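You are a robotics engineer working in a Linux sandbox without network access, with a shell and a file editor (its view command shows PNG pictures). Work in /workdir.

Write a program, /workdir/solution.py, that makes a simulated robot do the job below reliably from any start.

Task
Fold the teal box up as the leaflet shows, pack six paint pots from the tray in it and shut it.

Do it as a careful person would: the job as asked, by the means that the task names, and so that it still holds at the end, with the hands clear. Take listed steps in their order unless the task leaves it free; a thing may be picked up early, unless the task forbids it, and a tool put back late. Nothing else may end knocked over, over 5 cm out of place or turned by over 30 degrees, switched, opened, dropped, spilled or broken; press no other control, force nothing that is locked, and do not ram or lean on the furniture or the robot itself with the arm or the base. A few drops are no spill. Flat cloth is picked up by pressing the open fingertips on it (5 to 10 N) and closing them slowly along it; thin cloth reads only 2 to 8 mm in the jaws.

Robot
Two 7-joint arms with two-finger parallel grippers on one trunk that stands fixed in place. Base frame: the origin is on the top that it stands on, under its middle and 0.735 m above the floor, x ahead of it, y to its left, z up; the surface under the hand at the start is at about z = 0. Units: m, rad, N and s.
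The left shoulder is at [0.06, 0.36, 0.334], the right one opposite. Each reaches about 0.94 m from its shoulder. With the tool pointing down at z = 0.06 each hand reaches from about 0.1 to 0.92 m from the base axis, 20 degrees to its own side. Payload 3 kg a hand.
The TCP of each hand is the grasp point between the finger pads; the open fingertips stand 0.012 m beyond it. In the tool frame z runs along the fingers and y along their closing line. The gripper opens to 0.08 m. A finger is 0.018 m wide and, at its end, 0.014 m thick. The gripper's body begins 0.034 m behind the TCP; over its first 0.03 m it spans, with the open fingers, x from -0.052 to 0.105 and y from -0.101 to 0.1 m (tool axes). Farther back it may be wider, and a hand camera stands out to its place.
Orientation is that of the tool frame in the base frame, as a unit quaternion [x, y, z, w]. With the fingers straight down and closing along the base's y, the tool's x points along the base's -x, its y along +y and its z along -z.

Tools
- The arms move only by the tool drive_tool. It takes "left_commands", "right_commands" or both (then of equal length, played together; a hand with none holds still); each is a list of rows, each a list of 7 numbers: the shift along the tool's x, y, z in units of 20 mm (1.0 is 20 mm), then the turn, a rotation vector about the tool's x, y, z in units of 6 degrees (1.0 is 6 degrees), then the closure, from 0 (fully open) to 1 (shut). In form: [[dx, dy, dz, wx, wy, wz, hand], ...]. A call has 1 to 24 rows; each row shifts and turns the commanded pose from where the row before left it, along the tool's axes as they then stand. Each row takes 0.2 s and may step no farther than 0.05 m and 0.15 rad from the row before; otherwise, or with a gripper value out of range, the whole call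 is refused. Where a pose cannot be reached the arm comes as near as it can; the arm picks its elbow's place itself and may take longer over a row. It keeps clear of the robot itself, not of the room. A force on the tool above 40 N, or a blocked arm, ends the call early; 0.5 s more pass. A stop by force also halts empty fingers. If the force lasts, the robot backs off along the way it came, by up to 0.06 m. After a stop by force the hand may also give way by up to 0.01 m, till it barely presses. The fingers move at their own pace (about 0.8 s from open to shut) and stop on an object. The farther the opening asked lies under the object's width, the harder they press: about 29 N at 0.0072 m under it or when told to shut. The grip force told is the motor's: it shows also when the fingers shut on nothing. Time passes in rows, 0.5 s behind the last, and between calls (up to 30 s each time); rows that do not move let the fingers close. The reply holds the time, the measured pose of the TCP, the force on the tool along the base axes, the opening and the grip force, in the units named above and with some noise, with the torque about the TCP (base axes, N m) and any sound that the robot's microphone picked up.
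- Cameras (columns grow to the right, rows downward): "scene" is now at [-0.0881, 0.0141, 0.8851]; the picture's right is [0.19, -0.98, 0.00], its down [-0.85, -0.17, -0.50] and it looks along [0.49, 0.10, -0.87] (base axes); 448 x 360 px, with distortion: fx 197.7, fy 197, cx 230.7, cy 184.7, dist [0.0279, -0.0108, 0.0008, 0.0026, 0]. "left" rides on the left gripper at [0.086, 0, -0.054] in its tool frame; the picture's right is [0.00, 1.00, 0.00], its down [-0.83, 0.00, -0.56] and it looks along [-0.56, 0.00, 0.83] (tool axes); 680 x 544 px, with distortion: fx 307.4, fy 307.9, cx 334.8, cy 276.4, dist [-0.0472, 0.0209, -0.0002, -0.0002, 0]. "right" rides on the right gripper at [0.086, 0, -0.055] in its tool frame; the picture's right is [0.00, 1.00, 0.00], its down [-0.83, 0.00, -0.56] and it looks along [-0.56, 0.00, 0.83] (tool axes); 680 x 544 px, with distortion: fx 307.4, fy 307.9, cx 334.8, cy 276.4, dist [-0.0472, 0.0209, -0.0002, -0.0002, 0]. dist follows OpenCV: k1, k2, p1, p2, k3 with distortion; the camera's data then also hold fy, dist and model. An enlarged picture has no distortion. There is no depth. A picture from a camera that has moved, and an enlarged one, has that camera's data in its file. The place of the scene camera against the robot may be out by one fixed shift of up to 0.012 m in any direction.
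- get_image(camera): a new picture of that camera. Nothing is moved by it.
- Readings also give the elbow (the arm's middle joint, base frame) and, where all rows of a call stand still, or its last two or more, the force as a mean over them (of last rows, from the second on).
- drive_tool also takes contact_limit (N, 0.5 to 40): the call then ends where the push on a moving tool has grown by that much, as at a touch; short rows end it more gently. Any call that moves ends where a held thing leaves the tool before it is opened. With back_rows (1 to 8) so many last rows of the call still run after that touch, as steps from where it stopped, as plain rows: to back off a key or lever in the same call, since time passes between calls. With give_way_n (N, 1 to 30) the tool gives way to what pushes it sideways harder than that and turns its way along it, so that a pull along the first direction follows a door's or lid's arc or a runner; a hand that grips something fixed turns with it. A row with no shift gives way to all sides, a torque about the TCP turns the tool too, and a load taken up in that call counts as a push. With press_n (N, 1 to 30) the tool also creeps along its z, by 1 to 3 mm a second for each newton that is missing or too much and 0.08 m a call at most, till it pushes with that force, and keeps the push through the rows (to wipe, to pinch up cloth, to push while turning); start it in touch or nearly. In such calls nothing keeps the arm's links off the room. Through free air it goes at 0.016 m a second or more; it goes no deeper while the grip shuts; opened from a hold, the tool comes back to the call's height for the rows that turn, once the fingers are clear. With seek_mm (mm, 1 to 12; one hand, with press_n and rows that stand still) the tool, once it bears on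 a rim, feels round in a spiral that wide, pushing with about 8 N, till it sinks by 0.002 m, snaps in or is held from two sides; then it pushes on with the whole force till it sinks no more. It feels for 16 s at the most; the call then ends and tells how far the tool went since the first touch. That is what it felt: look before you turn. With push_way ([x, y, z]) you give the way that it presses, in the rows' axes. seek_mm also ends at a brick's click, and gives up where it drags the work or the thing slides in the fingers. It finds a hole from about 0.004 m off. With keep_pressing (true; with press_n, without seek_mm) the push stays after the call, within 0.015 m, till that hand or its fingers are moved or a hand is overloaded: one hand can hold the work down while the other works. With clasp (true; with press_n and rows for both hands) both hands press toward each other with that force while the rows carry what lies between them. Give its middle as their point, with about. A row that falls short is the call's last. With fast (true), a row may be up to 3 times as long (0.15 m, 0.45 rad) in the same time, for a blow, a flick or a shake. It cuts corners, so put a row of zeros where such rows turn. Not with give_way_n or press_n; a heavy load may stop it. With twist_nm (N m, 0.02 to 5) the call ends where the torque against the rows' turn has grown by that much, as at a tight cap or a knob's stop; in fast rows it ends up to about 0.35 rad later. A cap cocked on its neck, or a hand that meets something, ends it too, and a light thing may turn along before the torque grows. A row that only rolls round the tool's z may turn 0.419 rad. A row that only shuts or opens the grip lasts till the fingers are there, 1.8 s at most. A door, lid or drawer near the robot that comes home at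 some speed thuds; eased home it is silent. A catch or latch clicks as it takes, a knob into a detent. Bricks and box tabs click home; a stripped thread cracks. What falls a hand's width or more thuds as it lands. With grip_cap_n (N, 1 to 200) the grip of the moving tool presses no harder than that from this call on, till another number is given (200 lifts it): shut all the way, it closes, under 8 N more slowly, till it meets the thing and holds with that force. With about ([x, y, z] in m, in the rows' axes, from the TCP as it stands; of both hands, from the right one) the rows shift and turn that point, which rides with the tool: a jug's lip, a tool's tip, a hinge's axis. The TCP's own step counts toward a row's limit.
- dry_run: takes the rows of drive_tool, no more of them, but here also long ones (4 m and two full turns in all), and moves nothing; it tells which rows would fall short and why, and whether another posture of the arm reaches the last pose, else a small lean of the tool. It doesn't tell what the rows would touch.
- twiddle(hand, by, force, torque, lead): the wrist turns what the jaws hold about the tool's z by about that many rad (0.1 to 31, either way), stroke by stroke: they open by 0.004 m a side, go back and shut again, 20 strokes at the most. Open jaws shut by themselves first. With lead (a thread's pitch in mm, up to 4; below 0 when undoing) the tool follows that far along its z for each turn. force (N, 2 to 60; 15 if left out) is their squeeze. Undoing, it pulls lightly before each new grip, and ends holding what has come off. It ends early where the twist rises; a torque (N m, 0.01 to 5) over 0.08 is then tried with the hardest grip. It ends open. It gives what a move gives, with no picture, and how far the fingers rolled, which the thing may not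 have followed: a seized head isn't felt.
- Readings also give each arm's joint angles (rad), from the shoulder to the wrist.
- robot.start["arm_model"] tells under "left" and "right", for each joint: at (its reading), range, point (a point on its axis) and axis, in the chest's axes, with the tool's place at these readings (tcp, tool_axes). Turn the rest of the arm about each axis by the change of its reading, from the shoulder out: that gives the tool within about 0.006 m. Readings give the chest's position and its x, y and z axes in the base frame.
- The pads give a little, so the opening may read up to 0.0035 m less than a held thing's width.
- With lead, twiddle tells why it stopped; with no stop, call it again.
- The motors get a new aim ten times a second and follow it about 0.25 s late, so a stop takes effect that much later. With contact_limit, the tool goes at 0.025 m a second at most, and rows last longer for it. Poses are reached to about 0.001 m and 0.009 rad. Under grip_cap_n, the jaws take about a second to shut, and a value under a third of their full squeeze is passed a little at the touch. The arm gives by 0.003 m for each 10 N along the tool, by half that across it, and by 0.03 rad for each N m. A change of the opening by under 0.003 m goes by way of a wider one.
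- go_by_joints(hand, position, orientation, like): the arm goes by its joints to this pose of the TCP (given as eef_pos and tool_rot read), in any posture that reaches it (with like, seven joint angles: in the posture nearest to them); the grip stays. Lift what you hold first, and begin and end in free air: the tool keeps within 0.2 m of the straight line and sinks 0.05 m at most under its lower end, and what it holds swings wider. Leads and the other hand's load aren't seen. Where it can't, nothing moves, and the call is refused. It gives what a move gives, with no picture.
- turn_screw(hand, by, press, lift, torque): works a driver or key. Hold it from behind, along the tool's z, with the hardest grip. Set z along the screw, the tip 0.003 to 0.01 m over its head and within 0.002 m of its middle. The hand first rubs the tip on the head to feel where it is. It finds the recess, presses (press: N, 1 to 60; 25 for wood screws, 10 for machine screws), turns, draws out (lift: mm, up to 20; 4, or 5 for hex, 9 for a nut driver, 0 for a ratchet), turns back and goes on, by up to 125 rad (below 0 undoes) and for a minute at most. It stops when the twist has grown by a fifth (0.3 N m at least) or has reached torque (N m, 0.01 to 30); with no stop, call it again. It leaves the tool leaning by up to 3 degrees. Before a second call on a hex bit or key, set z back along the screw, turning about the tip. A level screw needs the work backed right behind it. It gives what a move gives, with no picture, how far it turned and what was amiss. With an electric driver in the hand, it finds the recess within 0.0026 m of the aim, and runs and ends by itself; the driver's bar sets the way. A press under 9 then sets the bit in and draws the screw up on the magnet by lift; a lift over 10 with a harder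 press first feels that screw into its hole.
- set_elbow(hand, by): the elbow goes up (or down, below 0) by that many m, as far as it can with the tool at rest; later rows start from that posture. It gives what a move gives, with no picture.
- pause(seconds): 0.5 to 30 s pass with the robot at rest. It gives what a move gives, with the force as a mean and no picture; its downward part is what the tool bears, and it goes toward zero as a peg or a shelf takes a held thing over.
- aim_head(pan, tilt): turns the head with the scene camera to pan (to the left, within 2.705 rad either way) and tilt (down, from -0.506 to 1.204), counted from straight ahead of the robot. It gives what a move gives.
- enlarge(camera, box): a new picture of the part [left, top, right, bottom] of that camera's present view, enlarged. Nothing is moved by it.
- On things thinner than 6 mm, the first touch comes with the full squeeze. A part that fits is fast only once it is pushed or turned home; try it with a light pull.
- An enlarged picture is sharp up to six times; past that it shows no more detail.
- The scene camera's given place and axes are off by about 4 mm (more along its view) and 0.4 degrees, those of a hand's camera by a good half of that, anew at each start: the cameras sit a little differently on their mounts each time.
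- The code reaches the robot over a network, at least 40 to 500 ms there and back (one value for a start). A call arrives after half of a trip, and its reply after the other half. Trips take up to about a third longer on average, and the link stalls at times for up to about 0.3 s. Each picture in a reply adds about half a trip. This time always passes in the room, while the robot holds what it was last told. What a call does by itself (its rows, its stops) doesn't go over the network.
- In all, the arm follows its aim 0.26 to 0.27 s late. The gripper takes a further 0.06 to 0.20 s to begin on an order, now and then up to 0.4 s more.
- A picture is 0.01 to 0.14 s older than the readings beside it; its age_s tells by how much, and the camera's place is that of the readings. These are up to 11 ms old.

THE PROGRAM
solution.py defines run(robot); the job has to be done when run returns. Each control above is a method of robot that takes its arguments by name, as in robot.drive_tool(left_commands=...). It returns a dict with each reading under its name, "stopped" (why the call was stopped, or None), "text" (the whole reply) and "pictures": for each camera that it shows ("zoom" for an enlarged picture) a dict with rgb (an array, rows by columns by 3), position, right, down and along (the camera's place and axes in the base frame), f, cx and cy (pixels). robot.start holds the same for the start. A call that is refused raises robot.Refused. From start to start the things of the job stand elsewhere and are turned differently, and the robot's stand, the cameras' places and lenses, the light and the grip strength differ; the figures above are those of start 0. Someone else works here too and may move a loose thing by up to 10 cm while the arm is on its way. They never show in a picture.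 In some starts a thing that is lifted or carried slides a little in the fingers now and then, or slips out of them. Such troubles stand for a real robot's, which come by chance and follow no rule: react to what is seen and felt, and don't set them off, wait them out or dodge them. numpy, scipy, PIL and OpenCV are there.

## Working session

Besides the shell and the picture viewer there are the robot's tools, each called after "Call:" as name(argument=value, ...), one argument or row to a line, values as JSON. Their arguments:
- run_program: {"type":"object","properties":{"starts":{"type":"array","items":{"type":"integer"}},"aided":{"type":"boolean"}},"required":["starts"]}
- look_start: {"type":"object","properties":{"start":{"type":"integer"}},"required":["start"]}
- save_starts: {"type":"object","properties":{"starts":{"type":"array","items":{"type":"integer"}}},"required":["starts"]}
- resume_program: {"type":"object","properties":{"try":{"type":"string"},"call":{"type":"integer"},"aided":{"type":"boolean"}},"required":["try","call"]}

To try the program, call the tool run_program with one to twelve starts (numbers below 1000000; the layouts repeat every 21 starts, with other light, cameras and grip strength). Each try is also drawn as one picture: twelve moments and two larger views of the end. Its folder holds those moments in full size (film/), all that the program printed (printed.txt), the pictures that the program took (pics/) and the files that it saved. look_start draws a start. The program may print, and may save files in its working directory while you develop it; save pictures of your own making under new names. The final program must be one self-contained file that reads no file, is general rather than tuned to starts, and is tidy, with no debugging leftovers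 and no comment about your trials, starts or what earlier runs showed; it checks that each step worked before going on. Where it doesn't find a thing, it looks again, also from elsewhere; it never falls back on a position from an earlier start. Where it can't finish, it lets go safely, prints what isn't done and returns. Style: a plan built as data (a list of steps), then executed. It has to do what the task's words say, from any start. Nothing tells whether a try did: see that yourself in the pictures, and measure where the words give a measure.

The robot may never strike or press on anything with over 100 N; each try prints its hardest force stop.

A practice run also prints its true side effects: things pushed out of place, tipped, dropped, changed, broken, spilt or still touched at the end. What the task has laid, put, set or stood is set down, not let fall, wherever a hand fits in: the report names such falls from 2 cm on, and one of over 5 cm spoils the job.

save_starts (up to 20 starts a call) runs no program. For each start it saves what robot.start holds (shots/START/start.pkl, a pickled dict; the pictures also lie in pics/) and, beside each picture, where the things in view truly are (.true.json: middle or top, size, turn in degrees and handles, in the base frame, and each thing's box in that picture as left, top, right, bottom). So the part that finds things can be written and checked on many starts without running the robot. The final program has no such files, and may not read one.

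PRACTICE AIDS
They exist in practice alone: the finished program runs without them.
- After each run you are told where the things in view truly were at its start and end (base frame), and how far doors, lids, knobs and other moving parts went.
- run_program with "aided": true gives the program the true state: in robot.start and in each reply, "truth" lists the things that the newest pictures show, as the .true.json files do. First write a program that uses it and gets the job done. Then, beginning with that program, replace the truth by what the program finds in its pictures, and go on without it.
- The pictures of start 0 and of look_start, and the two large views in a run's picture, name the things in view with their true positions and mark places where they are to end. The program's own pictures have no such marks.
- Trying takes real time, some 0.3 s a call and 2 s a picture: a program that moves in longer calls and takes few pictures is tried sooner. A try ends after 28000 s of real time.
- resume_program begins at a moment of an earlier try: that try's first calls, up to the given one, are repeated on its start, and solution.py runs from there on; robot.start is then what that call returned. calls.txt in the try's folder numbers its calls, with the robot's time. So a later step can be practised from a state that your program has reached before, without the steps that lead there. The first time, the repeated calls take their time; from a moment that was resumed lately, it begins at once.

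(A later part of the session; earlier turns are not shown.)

```bash
cd /workdir; cat src/20_arm.py src/50_rig.py src/60_planner.py
```

```text
# ---------------------------------------------------------------- shape and kinematics of the arms

TIP, FINGER_WIDTH, FINGER_THICKNESS, WIDE_OPEN = 12.3, 18, 14, 80
HAND_BLOCKS = np.array([                    # opposite corners in the tool frame
    [(-19, -101, -50), (19, 101, -34)], [(-28, -102, -100), (28, 102, -50)], [(-52, -18, -80), (-26, 18, -43)],
    [(73, -22, -84), (111, 22, -46)], [(0, -15, -110), (100, 15, -76)], [(-42, -42, -300), (42, 42, -100)]], float)
HAND_BALLS = np.array(                      # centre and radius in the tool frame
    [[0, y, -67, 33] for y in (-74, -37, 0, 37, 74)]
    + [[-33, 0, -62, 25], [92, 0, -65, 27], [58, 0, -90, 20], [0, -60, -128, 30], [0, 70, -105, 20],
       [0, 0, -125, 46], [0, 0, -165, 47], [0, 0, -207, 49], [0, 0, -250, 49]]) * MM


def finger_blocks(gap):
    pad = gap / 2
    one = np.array([[(-9, pad, -5), (9, pad + 14, TIP)], [(-10, pad, -15), (10, pad + 19, -5)],
                    [(-10, pad, -34), (10, pad + 25, -15)]])
    return np.sort(np.concatenate([one, one * (1, -1, 1)]), axis=1)


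def corners(blocks):
    return np.array([c for low, high in blocks for c in itertools.product(*zip(low, high))])


def fingertip(R, way, gap=0, side=None):
    """The point of the fingertips (or of one side's) that lies farthest along a direction, from the TCP."""
    points = np.array([(sx * x, sy * (gap / 2 + y), z) for x, z in ((6.5, TIP), (9, TIP - 2.5)) for sx in (-1, 1)
                       for y in (0, FINGER_THICKNESS) for sy in ((side,) if side else (-1, 1))]) @ R.T
    reach = points @ way
    return points[reach > reach.max() - 0.1].mean(0)


def angle_about(axis, u, v):
    return np.arctan2(np.cross(u, v) @ axis, np.sum(u * v, -1) - (u @ axis) * (v @ axis))


def angles_about(outer, inner, u, v, sign):
    """Angles about two axes at right angles that take u to v."""
    along_outer, along_inner = v @ outer, u @ inner
    rest = np.sum(v * v, -1) - along_outer ** 2 - along_inner ** 2
    across = sign * np.sqrt(np.where(rest < 0, np.nan, rest))
    between = sum(a[..., None] * b for a, b in
                  ((along_outer, outer), (along_inner, inner), (across, np.cross(outer, inner))))
    return angle_about(outer, between, v), angle_about(inner, u, between)


def apply(R, v):
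    return (R @ v[..., None])[..., 0]


def inverse(R):
    return np.swapaxes(R, -1, -2)


class Arm:
    """Kinematics of one arm for whole batches of joint angles, and its shape as a set of balls."""

    def __init__(self, model, chest):
        self.at = np.array(model["at"])
        self.low, self.high = np.array(model["range"]).T
        self.points = np.array(model["point"]) + chest
        self.axes = unit(model["axis"])
        self.tcp = np.array(model["tcp"]) + chest
        self.tool = np.array(model["tool_axes"]).T
        shoulder, _, upper, elbow, wrist = self.points[:5]
        up = unit(upper - shoulder)
        fore = self.axes[4] * np.sign(self.axes[4] @ (wrist - elbow))
        knuckle = self.tcp - 0.207 * self.tool[:, 2]
        balls = [(0, shoulder + s * self.axes[1], 0.066) for s in (-0.065, 0, 0.065)]
        balls += [(0, shoulder + s * self.axes[1] - 0.07 * UP, 0.064) for s in (-0.04, 0.04)]
        balls += [(1, shoulder + s * self.axes[1] + 0.07 * up, 0.064) for s in (-0.04, 0.04)]
        balls += [(2, shoulder + s * up, 0.062) for s in (0.13, 0.19, 0.25)]
        balls += [(3, elbow + s * self.axes[3], 0.062) for s in (-0.055, 0, 0.055)]
        balls += [(4, wrist - s * fore, 0.06) for s in (0.32, 0.27, 0.22)]
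        balls += [(4, wrist - s * fore + o * self.axes[5], r) for s, o, r in
                  ((0.17, 0.04, 0.045), (0.125, 0.075, 0.035), (0.075, 0.085, 0.037), (0, 0.075, 0.055), (0, 0, 0.055))]
        balls += [(5, (wrist + knuckle) / 2, 0.05)]
        balls += [(6, self.tcp + self.tool @ b[:3], b[3]) for b in HAND_BALLS]
        self.link, self.centre, self.radius = (np.array(column) for column in zip(*balls))

    def joint(self, i, radians):
        return turn(self.axes[i], np.degrees(radians))

    def links(self, q):
        """Rotation and shift of each link against the reference posture."""
        R, t = np.broadcast_to(np.eye(3), (len(q), 3, 3)), np.zeros((len(q), 3))
        links = []
        for i, point in enumerate(self.points):
            fixed = R @ point + t
            R = R @ self.joint(i, q[:, i] - self.at[i])
            t = fixed - R @ point
            links.append((R, t))
        return links

    def tool_pose(self, q):
        R, t = self.links(q)[6]
        return R @ self.tcp + t, R @ self.tool

    def balls(self, q):
        return np.concatenate([inverse(R @ self.centre[self.link == i].T) + t[:, None]
                               for i, (R, t) in enumerate(self.links(q))], axis=1)

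    def slack(self, q):
        return np.minimum(q - self.low, self.high - q).min(-1)

    def postures(self, p, R, rolls=40):
        """Joint angles that reach each tool pose, over the last joint's whole range, and their poses' numbers."""
        shoulder, elbow, wrist, knuckle = self.points[[0, 3, 4, 6]]
        pose, q7, flip, side = (g.ravel() for g in np.meshgrid(
            np.arange(len(p)), np.linspace(self.low[6] + 0.1, self.high[6] - 0.1, rolls) - self.at[6],
            (-1, 1), (-1, 1), indexing="ij"))
        R7 = (R @ self.tool.T)[pose]
        R6 = R7 @ self.joint(6, -q7)
        reach = p[pose] + R7 @ (knuckle - self.tcp) + R6 @ (wrist - knuckle) - shoulder
        a, b = wrist - elbow, shoulder - elbow
        cosine = (a @ a + b @ b - np.sum(reach * reach, 1)) / (2 * length(a) * length(b))
        q4 = angle_about(self.axes[3], a, b) - np.arccos(np.where(abs(cosine) > 1, np.nan, cosine))
        R4 = self.joint(3, q4)
        q5, q6 = angles_about(*self.axes[4:6], apply(inverse(R6), -reach), inverse(R4) @ b - a, flip)
        R3 = R6 @ inverse(R4 @ self.joint(4, q5) @ self.joint(5, q6))
        q1, q2 = angles_about(*self.axes[:2], np.broadcast_to(self.axes[2], reach.shape), R3 @ self.axes[2], side)
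        q3 = angle_about(self.axes[2], self.axes[1], inverse(self.joint(0, q1) @ self.joint(1, q2)) @ R3 @ self.axes[1])
        middle = (self.low + self.high) / 2
        q = (np.column_stack([q1, q2, q3, q4, q5, q6, q7]) + self.at - middle + np.pi) % (2 * np.pi) - np.pi + middle
        good = self.slack(q) > 0
        return q[good], pose[good]

    def follow(self, q, p, R):
        """Where the joints end when the tool goes straight to a pose with the least joint motion; nan if it cannot."""
        q, busy = q.copy(), np.flatnonzero(np.isfinite(q[:, 0]))
        for _ in range(16):
            links = self.links(q[busy])
            tcp, tool = links[6][0] @ self.tcp + links[6][1], links[6][0] @ self.tool
            miss = np.hstack([p[busy] - tcp, np.cross(tool, R[busy], axis=1).sum(2) / 2])
            size = np.maximum(length(miss[:, :3]) / 0.05, length(miss[:, 3:]) / 0.25)
            axes = np.stack([turned @ axis for (turned, _), axis in zip(links, self.axes)], 1)
            levers = np.stack([tcp - turned @ point - t for (turned, t), point in zip(links, self.points)], 1)
            JT = np.concatenate([np.cross(axes, levers), axes], axis=2)
            wanted = (miss / np.maximum(size, 1)[:, None])[..., None]
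            q[busy] += (JT @ np.linalg.solve(inverse(JT) @ JT + 1e-4 * np.eye(6), wanted))[..., 0]
            busy = busy[size > 0.1]
            if not len(busy):
                break
        q[busy] = np.nan
        return q


# ---------------------------------------------------------------- driving the robot

class Rig:
    """Turns tool poses into the robot's rows, and keeps track of what each hand was last told."""

    def __init__(self, robot):
        self.robot, self.now, self.heard = robot, robot.start, ""
        self.aim = {hand: self.pose(hand) for hand in HANDS}
        self.gap = {hand: min(self.opening(hand), WIDE_OPEN) for hand in HANDS}

    def pose(self, hand):
        return np.array(self.now[hand + "_eef_pos"]), Rotation.from_quat(self.now[hand + "_tool_rot"]).as_matrix()

    def joints(self, hand):
        return np.array(self.now[hand + "_joint angles"])

    def force(self, hand):
        return np.array(self.now.get(hand + "_mean force", self.now[hand + "_force"]))

    def opening(self, hand):
        return self.now[hand + "_opening"] / MM

    def take(self, reply, may_stop=False):
        self.now = reply
        self.heard += str(reply.get("sound", ""))
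        if reply["stopped"]:
            self.aim = {hand: self.pose(hand) for hand in HANDS}
            if not may_stop:
                raise Failed(reply["stopped"])

    def row(self, hand, shift=(0, 0, 0), rotation=(0, 0, 0)):
        closure = np.clip(1 - self.gap[hand] / WIDE_OPEN, 0, 1)
        return [float(v) for v in (*np.divide(shift, 0.02), *np.degrees(rotation) / 6, closure)]

    def send(self, hand, rows, **options):
        for i in range(0, len(rows), 24):
            self.take(self.robot.drive_tool(**{hand + "_commands": rows[i:i + 24]}, **options),
                      may_stop="contact_limit" in options)
            if self.now["stopped"]:
                return
        if "press_n" in options:
            self.aim[hand] = self.pose(hand)
        self.check_aim(hand)

    def drive(self, hand, ways, rest=0, **options):
        rows = []
        for way in ways:
            p, R = self.aim[hand]
            self.aim[hand], self.gap[hand] = (way.p, way.R), way.gap
            rotation = Rotation.from_matrix(R.T @ way.R).as_rotvec()
            n = int(np.ceil(max(length(way.p - p) / (0.2 * way.speed), length(rotation) / 0.12, 0.5)))
            rows += [self.row(hand, (way.p - p) / n @ R @ Rotation.from_rotvec(rotation * i / n).as_matrix(), rotation / n)
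                     for i in range(n)]
        self.send(hand, rows + [self.row(hand)] * rest, **options)

    def shift(self, hand, by, speed=0.12, **options):
        p, R = self.aim[hand]
        self.drive(hand, [Way(p + by, R, self.gap[hand], speed, None)], **options)

    def grip(self, hand, gap, **options):
        self.gap[hand] = gap
        self.send(hand, [self.row(hand)], **options)

    def downward(self, hand):
        return [float(v) for v in -UP @ self.aim[hand][1]]

    def press(self, hand, newtons):
        self.send(hand, [self.row(hand)] * 3, press_n=newtons, push_way=self.downward(hand), keep_pressing=True)

    def swing(self, hand, arm, q):
        """Go to a posture by the joints; False if the robot will not."""
        (p,), (R,) = arm.tool_pose(q[None])
        try:
            self.take(self.robot.go_by_joints(hand=hand, position=p.tolist(), like=q.tolist(),
                                              orientation=Rotation.from_matrix(R).as_quat().tolist()))
        except self.robot.Refused:
            return False
        self.aim[hand] = p, R
        self.check_aim(hand)
        return True

    def check_aim(self, hand):
        if length(self.pose(hand)[0] - self.aim[hand][0]) > 0.014:
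            self.aim[hand] = self.pose(hand)
            raise Failed(f"the {hand} hand fell short of its aim")


# ---------------------------------------------------------------- choosing postures and routes

WRIST_BERTH, WRIST_FROM_BASE = 0.062, 0.25      # the robot keeps a wrist so far from the other arm and from its own base

# Lists of ways in the box's frame, from free air to free air, and whether the fingers may touch raised card on them.
Path = namedtuple("Path", "legs cost touches", defaults=(True,))
Option = namedtuple("Option", "cost hand path q")       # q: the joints at each way that names its folds


def penalty(room, least, plenty):
    return np.where(room >= least, (np.maximum(plenty - room, 0) / (plenty - least)) ** 2, np.inf)


def blocks_room(p, R, blocks, points):
    """How far the blocks of a tool keep from points on the middle of a card, for each of several tool poses."""
    if not len(points):
        return np.ones(len(p))
    local = ((points - p[:, None]) @ R / MM).astype(np.float32)
    room = np.min([block_distance(local, low, high).min(1) for low, high in blocks.astype(np.float32)], axis=0)
    return (room - CARD / 2) * MM


def unlike(options, tried):
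    return [option for option in options if option.hand != tried.hand or length(option.q[0] - tried.q[0]) > 0.3]


class Planner:
    def __init__(self, arms, room):
        self.arms, self.room = arms, room
        self.radius = arms["left"].radius
        link = arms["left"].link
        self.inner, self.moving, self.outer = link < 3, link > 1, link > 4
        wrist = length(arms["left"].centre - arms["left"].points[4]) < 0.05
        self.wrist = np.argmax(wrist)
        self.apart = np.add.outer(self.radius, self.radius) + WRIST_BERTH * (np.outer(wrist, link > 3) | np.outer(link > 3, wrist))

    def between(self, a, b):
        """Least gap between each set of balls in a and each set in b."""
        gaps = spatial.distance.cdist(a.reshape(-1, 3), b.reshape(-1, 3)).reshape(*a.shape[:2], *b.shape[:2])
        return (gaps - self.apart[:, None]).min((1, 3))

    def arm_room(self, hand, q):
        """How far the arm keeps from the room and from itself."""
        balls = self.arms[hand].balls(q)
        room = (self.room.distance(balls[:, self.moving]) - self.radius[self.moving]).min(1)
        own = length(balls[:, self.outer, None] - balls[:, None, self.inner]) - self.radius[self.inner]
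        wrist = length((balls[:, self.wrist] - self.arms[hand].points[0])[:, :2]) - WRIST_FROM_BASE
        return np.min([room, (own.min(2) - self.radius[self.outer]).min(1), wrist], axis=0)

    def strain(self, hand, q):
        arm = self.arms[hand]
        cost = penalty(arm.slack(q), 0.04, 0.3) + penalty(q[:, 3], 0.75, 1.2) + 0.08 * abs(q[:, 4]) + 0.03 * abs(q[:, 2])
        good = np.isfinite(cost)
        cost[good] += penalty(self.arm_room(hand, q[good]), 0.008, 0.045)
        return cost

    def hand_cost(self, box, ways, pots, touches):
        """What speaks against each of several tool poses, whichever arm takes it. All have the same folds."""
        p, R, gap = (np.array(column) for column in list(zip(*ways))[:3])
        p, R = box.world(p), box.axes @ R
        points = np.concatenate([box.folded(folds).raised_points() for folds in ways[0].folds] + [pots])
        body = p[:, None] + corners(HAND_BLOCKS) * MM @ inverse(R)
        room = np.minimum(body[..., 2] - CARD * MM, self.room.tray_distance(body)).min(1)
        good = room > 0
        room[good] = np.minimum(room[good], blocks_room(p[good], R[good], HAND_BLOCKS, points))
        for width in np.unique(gap):
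            good = (gap == width) & (room > 0)
            blocks = finger_blocks(width)
            tips = p[good, None] + corners(blocks) * MM @ inverse(R[good])
            room[good] = np.min([room[good], self.room.tray_distance(tips).min(1), self.room.distance(tips).min(1) - 0.003,
                                 blocks_room(p[good], R[good], blocks, pots if touches else points)], axis=0)
        return penalty(room, 0.0005, 0.008)

    def options(self, box, paths, hands=HANDS, spare=None):
        """The paths that a hand can follow, each in its best postures, cheapest first."""
        keys = [[way for leg in path.legs for way in leg if way.folds] for path in paths]
        pots, keep = self.room.pot_points(spare), max(2, 300 // len(paths))
        base = np.zeros(len(paths))
        for ways in zip(*keys):
            alive = np.flatnonzero(np.isfinite(base))
            if len(alive):
                base[alive] = np.maximum(base[alive], self.hand_cost(box, [ways[i] for i in alive], pots, paths[0].touches))
        base += [path.cost for path in paths]
        alive = np.flatnonzero(np.isfinite(base))
        P, R = (np.array([[way[k] for way in ways] for ways in keys]) for k in (0, 1))
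        P, R, found = box.world(P), box.axes @ R, []
        for hand in hands:
            q, index = self.arms[hand].postures(P[alive, 0], R[alive, 0])
            index, cost = alive[index], self.strain(hand, q)
            order = np.lexsort((cost, index))
            rank = np.arange(len(order)) - np.searchsorted(index[order], index[order])
            order = order[(rank < keep) & np.isfinite(cost[order])]
            Q, index, cost = [q[order]], index[order], cost[order]
            for t in range(1, P.shape[1]):
                Q.append(self.arms[hand].follow(np.where(np.isfinite(cost)[:, None], Q[-1], np.nan), P[index, t], R[index, t]))
                cost = np.maximum(cost, self.strain(hand, Q[-1]))
            found += [Option(c + base[i], hand, paths[i], q) for c, i, q in zip(cost, index, np.stack(Q, 1)) if c < np.inf]
        return sorted(found, key=lambda option: option.cost)

    def choices(self, box, works, holds=()):
        """Ways to do a move, best first: its cost, the holding hand's option if there is one, the working hand's."""
        works = self.options(box, works)
        if holds and works:
            holds = self.options(box, holds, {OTHER[work.hand] for work in works})
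            for least in (0.012, 0.016, 0.022, 0.03):
                cost, hold, work = self.pair(works, holds, least)
                if cost < np.inf:
                    yield cost, hold, work
                    works, holds = unlike(works, work), unlike(holds, hold)
        else:
            for _ in range(6):
                if works:
                    yield works[0].cost, works[0]
                    works = unlike(works, works[0])

    def pair(self, works, holds, least):
        """The cheapest working and holding option whose arms keep so far apart."""
        bound, found = np.inf, (None, None)
        for hand in HANDS:
            theirs = [option for option in holds if option.hand != hand][:900]
            if not theirs:
                continue
            balls = self.arms[OTHER[hand]].balls(np.array([option.q[-1] for option in theirs]))
            for work in [option for option in works if option.hand == hand][:120]:
                cost, crowding = work.cost + np.array([option.cost for option in theirs]), np.zeros(len(theirs))
                for pose in self.arms[hand].balls(work.q)[::-1]:
                    alive = cost + crowding < bound
                    if alive.any():
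                        crowding[alive] = np.maximum(crowding[alive], penalty(self.between(pose[None], balls[alive])[0], least, 0.045))
                best = np.argmin(cost + crowding)
                if cost[best] + crowding[best] < bound:
                    bound, found = cost[best] + crowding[best], (theirs[best], work)
        return bound, *found

    def route(self, hand, start, goal, other, points, gap, rng, direct):
        """Postures that lead from start to goal by straight joint moves, or None. other: the other arm's joints."""
        arm, other = self.arms[hand], self.arms[OTHER[hand]].balls(other[None])
        blocks = np.concatenate([HAND_BLOCKS, finger_blocks(gap), [[(-20, -20, 0), (20, 20, 30)]]])

        def rooms(q):
            p, R = arm.tool_pose(q)
            lowest = (p[:, None] + corners(blocks) * MM @ inverse(R))[..., 2].min(1)
            return np.column_stack([self.arm_room(hand, q), self.between(arm.balls(q), other)[:, 0],
                                    blocks_room(p, R, blocks, points), lowest - 0.03])

        ends = rooms(np.array([start, goal]))
        least = np.minimum(ends.min(0) - 0.003, 0.022)
        if ends[1, 1] < 0.005:
            return None

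        def clear(a, b):
            q = np.linspace(a, b, 3 + int(length(b - a) / 0.07))
            p = arm.tool_pose(q)[0]
            return (length(p - np.linspace(p[0], p[-1], len(p))).max() < 0.17 and p[:, 2].min() > p[[0, -1], 2].min() - 0.035
                    and (rooms(q) > least).all())

        if direct and clear(start, goal):
            return [goal]
        p, R = arm.tool_pose(np.array([start, goal]))
        end = rng.integers(2, size=80)
        lifted = arm.follow(np.array([start, goal])[end], p[end] + rng.uniform((-0.1, -0.15, 0), (0.1, 0.15, 0.2), (80, 3)), R[end])
        between = start + rng.uniform(0, 1, (400, 1)) * (goal - start) + rng.normal(0, 0.4, (400, 7))
        nodes = np.vstack([lifted, between])
        nodes = nodes[arm.slack(nodes) > 0.08]
        nodes = nodes[(rooms(nodes) > 0.022).all(1) & (arm.tool_pose(nodes)[1][:, 2, 2] < -0.6)]
        nodes = np.vstack([start, goal, nodes[:150]])
        cost = spatial.distance.cdist(nodes, nodes) + 0.5
        cost[0, 1], checked = np.inf, set()
        for _ in range(300):
            before = csgraph.dijkstra(cost, indices=0, return_predecessors=True)[1]
            if before[1] < 0:
                break
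            chain = [1]
            while chain[0]:
                chain.insert(0, before[chain[0]])
            for edge in zip(chain, chain[1:]):
                if edge not in checked and not clear(*nodes[list(edge)]):
                    cost[edge] = np.inf
                    break
                checked.add(edge)
            else:
                return list(nodes[chain[1:]])
        return None
```

```bash
cd /workdir; cat src/70_moves.py src/80_job.py
```

```text
# ---------------------------------------------------------------- the ways to make each move

AS_IT_IS = [{}]
HOVER = 85                      # height of the fingertips between moves
SKIM = 0.7                      # their height over the table when they catch a flat edge


def spring_back(degrees):
    """Where a crease comes to rest after it was folded so far."""
    return max(0.0, 0.6 * (degrees - 15))


def above(p, height=HOVER + TIP):
    return np.array([p[0], p[1], height])


def lean_cost(lean):
    return 0.5 * (length(lean) / 30) ** 2


def hold_paths(area, states, rng, count=1500):
    """A fingertip presses somewhere on a rectangle of flat card, clear of the panels in all the given states."""
    paths = []
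    for _ in range(count):
        spot = np.append(rng.uniform(*area), CARD)
        lean = heading(rng.uniform(0, 360)) * rng.uniform(0, 32)
        R = pointing_down(rng.uniform(0, 360), lean)
        gap = WIDE_OPEN if abs(R[2, 1]) > 0.1 and rng.random() < 0.5 else 0
        p = spot - fingertip(R, -UP, gap)
        down = [Way(above(p, p[2] + HOVER), R, gap, folds=AS_IT_IS), Way(p + 30 * UP, R, gap, folds=AS_IT_IS),
                Way(p + 10 * UP, R, gap), Way(p + 3 * UP, R, gap, 0.02)]
        paths.append(Path([down, [Way(p, R, gap, folds=states)]], lean_cost(lean), False))
    return paths


def brace_paths(box):
    """The two fingertips come down on the two back ears and close, which draws both sides upright."""
    paths = []
    y = 73.2 + 45 * np.cos(np.radians(np.mean([box.folds[side + " back ear"] for side in HANDS])))
    for half, lean in itertools.product((0, 180), (0, 8, 15, 22, 30)):
        R = pointing_down(half, lean * Y)

        def at(z, gap, **more):
            return Way(np.array([0, y, z]) - TIP * R[:, 2], R, gap, **more)

        down = [at(HOVER, 80, folds=AS_IT_IS), at(63, 80)] + [at(z, gap, speed=0.012) for z, gap in np.linspace((54, 80), (41, 42), 10)]
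        paths.append(Path([down, [at(43, 42, folds=AS_IT_IS)]], lean_cost(2 * lean * Y)))
    return paths


def on_arc(panel, angle, radius, along, under):
    """A point at a radius from a flat-lying hinge, so far under the middle plane of the panel folded by angle."""
    R = turn(np.cross(panel.out, UP), angle)
    return panel.hinge + along * np.cross(panel.out, UP) + R @ (radius * panel.out - under * UP)


def facing(panel, skews, side_leans, out_leans):
    """Tool axes whose closing line points about across a hinge, each with its cost."""
    for half, skew, side, out in itertools.product((0, 180), skews, side_leans, out_leans):
        lean = side * np.cross(panel.out, UP) + out * panel.out
        yield pointing_down(bearing(panel.out) + half + skew, lean), lean_cost(lean) + 0.2 * bool(skew)


def pry_paths(name, places, to=65, bite=8, gap=0, out_leans=(0,), side_leans=(0, -15, 15, -28, 28)):
    """A fingertip bites the free edge of a flat panel and leads it up around its hinge."""
    panel, paths = PANELS[name], []
    for (R, cost), along in itertools.product(facing(panel, (0,), side_leans, out_leans), places):
        edge = fingertip(R, -panel.out - 0.5 * UP, gap, np.sign(R[:, 1] @ panel.out) if gap else None)
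        under = CARD / 2 - SKIM - edge[2] + fingertip(R, -UP, gap)[2]
        low, free = (on_arc(panel, a, panel.reach + r, along, under) - edge for a, r in ((0, 7), (to - 15, 12)))
        down = [Way(above(low), R, gap, folds=AS_IT_IS), Way(low + 10 * UP, R, gap),
                Way(low + 2.5 * UP, R, gap, 0.02)]
        lift = [Way(on_arc(panel, a, panel.reach - bite, along, under) - edge, R, gap, 0.04 if a else 0.012,
                        [{name: a}] if a == to else None) for a in np.linspace(0, to, 10)]
        leave = [Way(free, R, gap, 0.05), Way(above(free), R, gap, folds=AS_IT_IS)]
        paths.append(Path([down, [Way(low, R, gap, 0.005, AS_IT_IS)], lift[:1], lift[1:], leave], cost))
    return paths


def sweep_paths(box, name, places, to):
    """A fingertip gets behind a half-raised panel, folds it well past upright and lets it come back."""
    panel, start, paths = PANELS[name], box.folds[name], []
    for (R, cost), along in itertools.product(facing(panel, (0, 45, 90, 135), (0, -22, 22), (0, 15)), places):
        edge = fingertip(R, -panel.out - UP)

        def at(angle):
            if angle < 90:
                return on_arc(panel, angle, panel.reach, along, CARD / 2) - 10 * UP - edge
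            return on_arc(panel, angle, panel.reach - 10, along, CARD / 2) - edge

        first, last = at(start) + 14 * panel.out, at(spring_back(to) - 12)
        down = [Way(above(first), R, folds=AS_IT_IS), Way(first, R, folds=AS_IT_IS)]
        fold = [Way(at(a), R, 0, 0.05 if i < 11 else 0.015, [{name: a}] if i in (6, 12) else None)
                for i, a in enumerate(np.linspace(start, to, 13))]
        back = [Way(at(a), R, 0, 0.06) for a in np.linspace(to, spring_back(to) - 12, 6)[1:]]
        paths.append(Path([down, fold, back, [Way(above(last + 10 * panel.out), R)]], cost))
    return paths


def ear_paths(box, name, to=143):
    """The jaws pinch an upright ear from above and turn it around its hinge."""
    panel, paths = PANELS[name], []
    start, rest = box.folds.get(name, 0), spring_back(to)
    for half, lean in itertools.product((0, 180), (0, -12, 12)):
        def at(angle, gap, height=28, **more):
            R = turn(UP, angle * np.sign(panel.hinge[0] * panel.hinge[1]))
            tool = R @ pointing_down(half, lean * panel.out)
            return Way(above(panel.hinge + 46 * R @ panel.out, height) - TIP * tool[:, 2], tool, gap, **more)

        down = [at(start, 56, HOVER, folds=AS_IT_IS), at(start, 56, folds=AS_IT_IS)]
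        fold = [at(a, 0, folds=[{name: a}]if i % 4 == 3 else None) for i, a in enumerate(np.linspace(start, to, 25)[1:])]
        back = [at(a, 0) for a in np.linspace(to, rest, 11)[1:]]
        paths.append(Path([down, fold, back, [at(rest, 24, HOVER, folds=[{name: rest}])]], lean_cost(lean * X)))
    return paths


def rolled(*degrees):
    return dict(zip(("front wall", "wall top", "inner wall"), degrees))


FRONT_UP = [    # leading edge of the fingertip (y, z) and the folds of the front's three creases
    (-180, 12, (0, 0, 25)), (-163, 38, (6, 6, 40)), (-138, 61, (20, 10, 50)), (-118, 70, (30, 10, 58)),
    (-100, 77, (45, 10, 58)), (-77, 80, (62, 10, 58)), (-55, 78, (78, 10, 58)), (-37, 73, (91, 10, 58))]
ROLL_OVER = [   # tip of the inner finger's pad (y, z), gap between the pads and the folds
    (-152, 66, 36, (31, 0, 42)), (-114, 80, 36, (51, 4, 58)), (-72, 80, 36, (75, 8, 66)), (-54, 70, 36, (88, 9, 72)),
    (-48, 59, 36, (91, 11, 78)), (-46, 44, 36, (91, 13, 106)), (-48, 33, 33, (91, 16, 116)), (-53, 24, 27, (91, 25, 120)),
    (-59, 17, 21, (91, 45, 115)), (-63, 16, 17, (91, 60, 110)), (-66, 16, 13, (90, 80, 97))]


def front_paths():
    """A fingertip gets behind the raised inner wall and pushes the whole front up against the ears."""
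    paths = []
    for (R, cost), x in itertools.product(facing(PANELS["front wall"], (0, 90), (0, -15, 15), (0, 12, 24)), (-15, 0, 15)):
        def at(y, z, **more):
            return Way(np.array([x, y, z]) - fingertip(R, Y - UP), R, **more)

        down = [at(-196, z, folds=AS_IT_IS) for z in (HOVER, 10)]
        push = [at(y, z, speed=0.05, folds=[rolled(*folds)] if i % 2 else None) for i, (y, z, folds) in enumerate(FRONT_UP)]
        paths.append(Path([down, push, [at(-70, 84, speed=0.07), at(-140, 84, speed=0.07), at(-150, 115, folds=AS_IT_IS)]], cost))
    return paths


def roll_paths():
    """One finger pushes the inner wall over the ears and down, while the other backs the front wall."""
    paths = []
    for (R, cost), x in itertools.product(facing(PANELS["front wall"], (0,), (0,), (0,)), (-12, 0, 12)):
        def at(y, z, gap, **more):
            return Way(np.array([x, y - gap / 2, z]) - TIP * R[:, 2], R, gap, **more)

        down = [at(-185, z, 36, folds=AS_IT_IS) for z in (110, 56)]
        over = [at(y, z, gap, speed=0.04 if i < 3 else 0.02, folds=None if i % 3 else [rolled(*folds)])
                for i, (y, z, gap, folds) in enumerate(ROLL_OVER)]
        leave = [at(-43, z, 60, folds=[rolled(90, 90, 90)]) for z in (16, HOVER)]
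        paths.append(Path([down, over, leave], cost + abs(x) / 100))
    return paths


def taken_along(boxes, way):
    """A tool pose that goes along with the box to each of its later places, in the frame of the first."""
    return [way._replace(p=boxes[0].local(box.world(way.p)), R=boxes[0].axes.T @ box.axes @ way.R) for box in boxes[1:]]


def drag_paths(boxes, rng, count=500):
    """Both open fingertips press on flat card and take it through a series of places.

    The table rubs at the corners of the panel pressed on, so the card turns along best under tips near those.
    """
    first, last = boxes[0], boxes[-1]
    flat = [PANELS[name].outline[:, :2] for name, (R, _) in first.frames().items() if R[2, 2] > 0.999 and len(PANELS[name].outline) == 4]
    low, high = np.array([np.sort(outline, axis=0)[1:3] for outline in flat]).swapaxes(0, 1)
    twist, paths = np.radians(abs(last.place[2] - first.place[2])), []
    while len(paths) < count:
        R, p = pointing_down(rng.uniform(0, 360)), np.append(rng.uniform(low.min(0), high.max(0)), CARD)
        tips = p + np.outer((-1, 1), R[:, 1]) * (WIDE_OPEN + FINGER_THICKNESS) / 2
        inside = np.minimum(tips[:, None, :2] - low, high - tips[:, None, :2]).min(2)
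        if inside.max(1).min() < 12:
            continue
        on = inside.argmax(1)
        spread = ((tips[:, :2] - low[on]) * (high[on] - tips[:, :2])).sum(1) * twist ** 2
        slip = np.mean(spread / (spread + (length(last.world(tips) - first.world(tips)) / MM) ** 2 + 1))
        lean = rng.choice((0, 0, -20, 20))
        R = R @ turn(Y, lean)
        p = p - fingertip(R, -UP)
        down = [Way(above(p), R, WIDE_OPEN, folds=AS_IT_IS), Way(p + 10 * UP, R, WIDE_OPEN),
                Way(p + 3 * UP, R, WIDE_OPEN, 0.02, AS_IT_IS)]
        paths.append(Path([down, taken_along(boxes, Way(p, R, WIDE_OPEN, 0.014, AS_IT_IS))], 5 * slip + lean_cost(lean * X), False))
    return paths


def carry_paths(boxes):
    """The jaws pinch a standing wall and slide the box through a series of places."""
    first, paths = boxes[0], []
    walls = [PANELS[name] for name in ("left side", "right side") if first.folds.get(name, 0) > 55]
    if first.folds.get("inner wall") == 90:
        walls.append(PANELS["front wall"]._replace(hinge=-73.2 * Y))
    for wall, along in itertools.product(walls, (-30, 0, 30)):
        for R, cost in facing(wall, (0,), (0, -18, 18), (0,)):
            p = above(wall.hinge + along * np.cross(wall.out, UP), 28) - TIP * R[:, 2]
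            down = [Way(q, R, 56, folds=AS_IT_IS) for q in (above(p), p)]
            slide = taken_along(boxes, Way(p, R, 0, 0.07, AS_IT_IS))
            paths.append(Path([down, slide, taken_along(boxes, Way(above(p), R, 40, folds=AS_IT_IS))[-1:]], cost))
    return paths


# ---------------------------------------------------------------- the job

PARKED = {"left": (0.40, 0.47, 0.31), "right": (0.38, -0.42, 0.31)}
HOLD_FORCE, DRAG_FORCE = 25, 15
WORKBENCH = (0.18, -0.05, -130), (0.46, 0.34, 40)        # the range of places at which the box is worked on
BASE_AREA, FLAT_AREA = ((-68, -60), (68, 62)), ((-66, -170), (66, 258))


class Job:
    def __init__(self, robot):
        self.rig = Rig(robot)
        chest = np.array(robot.start["chest position"])
        self.arms = {hand: Arm(robot.start["arm_model"][hand], chest) for hand in HANDS}
        self.room = Room([arm.points[0] for arm in self.arms.values()])
        self.planner = Planner(self.arms, self.room)
        self.rng = np.random.default_rng(0)
        self.box, self.holding = None, None

    # ------------------------------------------------------------ getting the arms about

    def obstacles(self):
        return np.vstack([self.box.raised_points(), self.room.pot_points()])

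    def parked(self, hand):
        q = self.arms[hand].postures(np.array([PARKED[hand]]), pointing_down(90)[None])[0]
        return q[np.argmin(abs(q[:, [0, 2, 4]]).sum(1))]

    def routes(self, legs, direct):
        """Routes for a series of (hand, joints, gap), one arm moving at a time; None if one of them is blocked."""
        q, found = {hand: self.rig.joints(hand) for hand in HANDS}, []
        for hand, goal, gap in legs:
            if length(goal - q[hand]) < 0.02:
                continue
            route = self.planner.route(hand, q[hand], goal, q[OTHER[hand]], self.obstacles(),
                                       max(gap, self.rig.gap[hand]), self.rng, direct)
            if route is None:
                return None
            found += [(hand, via) for via in route]
            q[hand] = goal
        return found

    def travel(self, legs):
        """Bring one arm or both to their postures, with the other out of the way first if need be."""
        asides = [[]] + [[(hand, self.parked(hand), 0)] for hand in HANDS if not self.holding]
        refusals = 0
        for aside, order in itertools.product([[]] + asides, itertools.permutations(legs)):
            moves = self.routes(aside + list(order), direct=not refusals) if refusals < 3 else None
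            if moves is not None:
                if all(self.rig.swing(hand, self.arms[hand], q) for hand, q in moves):
                    return True
                refusals += 1
        return False

    def begin(self, *options):
        legs = [(option.hand, option.q[0], option.path.legs[0][0].gap) for option in options]
        idle = OTHER[options[0].hand]
        if len(options) == 1 and self.planner.between(self.arms[options[0].hand].balls(options[0].q),
                                                      self.arms[idle].balls(self.rig.joints(idle)[None])).min() < 0.04:
            legs.insert(0, (idle, self.parked(idle), 0))
        if not self.travel(legs):
            return False
        for option in options:
            gap = option.path.legs[0][0].gap
            if gap != self.rig.gap[option.hand]:
                self.rig.grip(option.hand, gap)
        return True

    def let_go(self):
        if self.holding:
            hand, self.holding = self.holding, None
            self.rig.aim[hand] = self.rig.pose(hand)
            self.rig.shift(hand, HOVER * MM * UP)

    def better_place(self, works, holds):
        """The nearby place for the box at which a move is easiest."""
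        boxes = [self.box.moved(place) for place in self.rng.uniform(*WORKBENCH, (1500, 3))]
        boxes = sorted((box for box in boxes if self.room.card_distance(box.points()[::3]).min() > 0.015), key=self.box.gone)
        few = [[paths[i] for i in self.rng.permutation(len(paths))[:count]] for paths, count in ((works, 40), (holds, 200))]
        costs = [next(self.planner.choices(box, *few), [np.inf])[0] + 4 * self.box.gone(box) for box in boxes[:160:4]]
        if min(costs, default=np.inf) == np.inf:
            raise Failed("out of the arms' reach")
        return boxes[4 * np.argmin(costs)].place

    def ready(self, works, holds=(), force=HOLD_FORCE, places=3):
        """Have one hand hold the card and the other stand at the start of a path, with the box moved if need be."""
        self.let_go()
        for attempt in range(places):
            if attempt:
                self.move_box(self.better_place(works, holds))
            for _, *options in self.planner.choices(self.box, works, holds):
                if self.begin(*options):
                    if holds:
                        self.holding = options[0].hand
                        self.follow(self.holding, options[0].path.legs[0], rest=1)
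                        self.rig.press(self.holding, force)
                    return options[-1].hand, options[-1].path.legs
        raise Failed("out of the arms' reach")

    def follow(self, hand, ways, **options):
        self.rig.drive(hand, self.box.placed(ways), **options)

    # ------------------------------------------------------------ steps

    def move_box(self, goal):
        (self.carry if carry_paths([self.box] * 2) else self.drag)(goal)

    def drag(self, goal):
        for _ in range(8):
            if self.box.gone(self.box.moved(goal)) < 0.015:
                return
            boxes = [self.box.moved(place) for place in self.room.slide(self.box, goal)]
            gone = np.cumsum([a.gone(b) for a, b in zip(boxes, boxes[1:])])
            boxes = boxes[:1 + np.searchsorted(gone, 1.1 * gone[-1] / np.ceil(gone[-1] / 0.17))]
            hand, (down, along) = self.ready(drag_paths(boxes, self.rng), places=1)
            self.follow(hand, down, rest=1)
            self.rig.press(hand, DRAG_FORCE)
            self.follow(hand, along, press_n=DRAG_FORCE, push_way=self.rig.downward(hand))
            self.rig.shift(hand, HOVER * MM * UP)
            self.box = boxes[-1]
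            self.look()

    def carry(self, goal):
        boxes = [self.box.moved(place) for place in self.room.slide(self.box, goal)]
        hand, (down, slide, leave) = self.ready(carry_paths(boxes), places=1)
        self.follow(hand, down)
        self.rig.grip(hand, 0)
        self.follow(hand, slide, rest=1)
        self.rig.grip(hand, leave[0].gap)
        self.follow(hand, leave)
        self.box = boxes[-1]
        self.look()

    def skim(self, hand, ways):
        """Go down to just over the table, and correct the height by what the arm reads."""
        self.follow(hand, ways, rest=1)
        for _ in range(3):
            miss = ways[-1].p[2] * MM - self.rig.pose(hand)[0][2]
            if abs(miss) < 0.3 * MM:
                break
            self.rig.shift(hand, 0.8 * miss * UP, rest=1)

    def pry(self, name, places, area):
        hand, (down, low, bite, lift, leave) = self.ready(pry_paths(name, places), hold_paths(area, [{name: 35}, {name: 65}], self.rng))
        self.follow(hand, down, rest=1)
        self.skim(hand, low)
        self.follow(hand, bite, rest=2)
        self.follow(hand, lift + leave)
        self.box.folds[name] = spring_back(60)
        self.look()

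    def sweep(self, name, places, area, to):
        states = [{name: a} for a in np.linspace(self.box.folds[name], to, 6)]
        hand, (down, fold, back, leave) = self.ready(sweep_paths(self.box, name, places, to), hold_paths(area, states, self.rng))
        self.follow(hand, down + fold, rest=2); self.look()
        self.follow(hand, back + leave)
        self.box.folds[name] = spring_back(to)
        self.look()

    def ear(self, name):
        states = [{name: a} for a in range(0, 151, 30)]
        hand, (down, fold, back, leave) = self.ready(ear_paths(self.box, name), hold_paths(FLAT_AREA, states, self.rng))
        self.follow(hand, down)
        self.rig.grip(hand, 0)
        self.follow(hand, fold + back)
        self.rig.grip(hand, leave[0].gap)
        self.follow(hand, leave)
        self.box.folds[name] = spring_back(143)
        self.look()

    def front(self):
        hand, (down, push, leave) = self.ready(front_paths(), hold_paths(((-50, 0), (50, 55)), [rolled(91, 10, 58)], self.rng))
        self.follow(hand, down + push, rest=2); self.look()
        self.follow(hand, leave)
        self.box.folds.update(rolled(46, 0, 30))
        self.look()

    def roll(self):
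        hand, (down, over, leave) = self.ready(roll_paths(), brace_paths(self.box), 12); self.look()
        self.follow(hand, down + over)
        self.rig.grip(hand, 7); self.look()
        for n in (15,22,29):
            self.rig.send(hand, [self.rig.row(hand)] * 8, press_n=n); self.look()
        self.rig.grip(hand, 0); self.look()
        self.rig.grip(hand, leave[0].gap)
        self.follow(hand, leave)
        self.box.folds.update(rolled(90, 90, 90))
        self.look()
```

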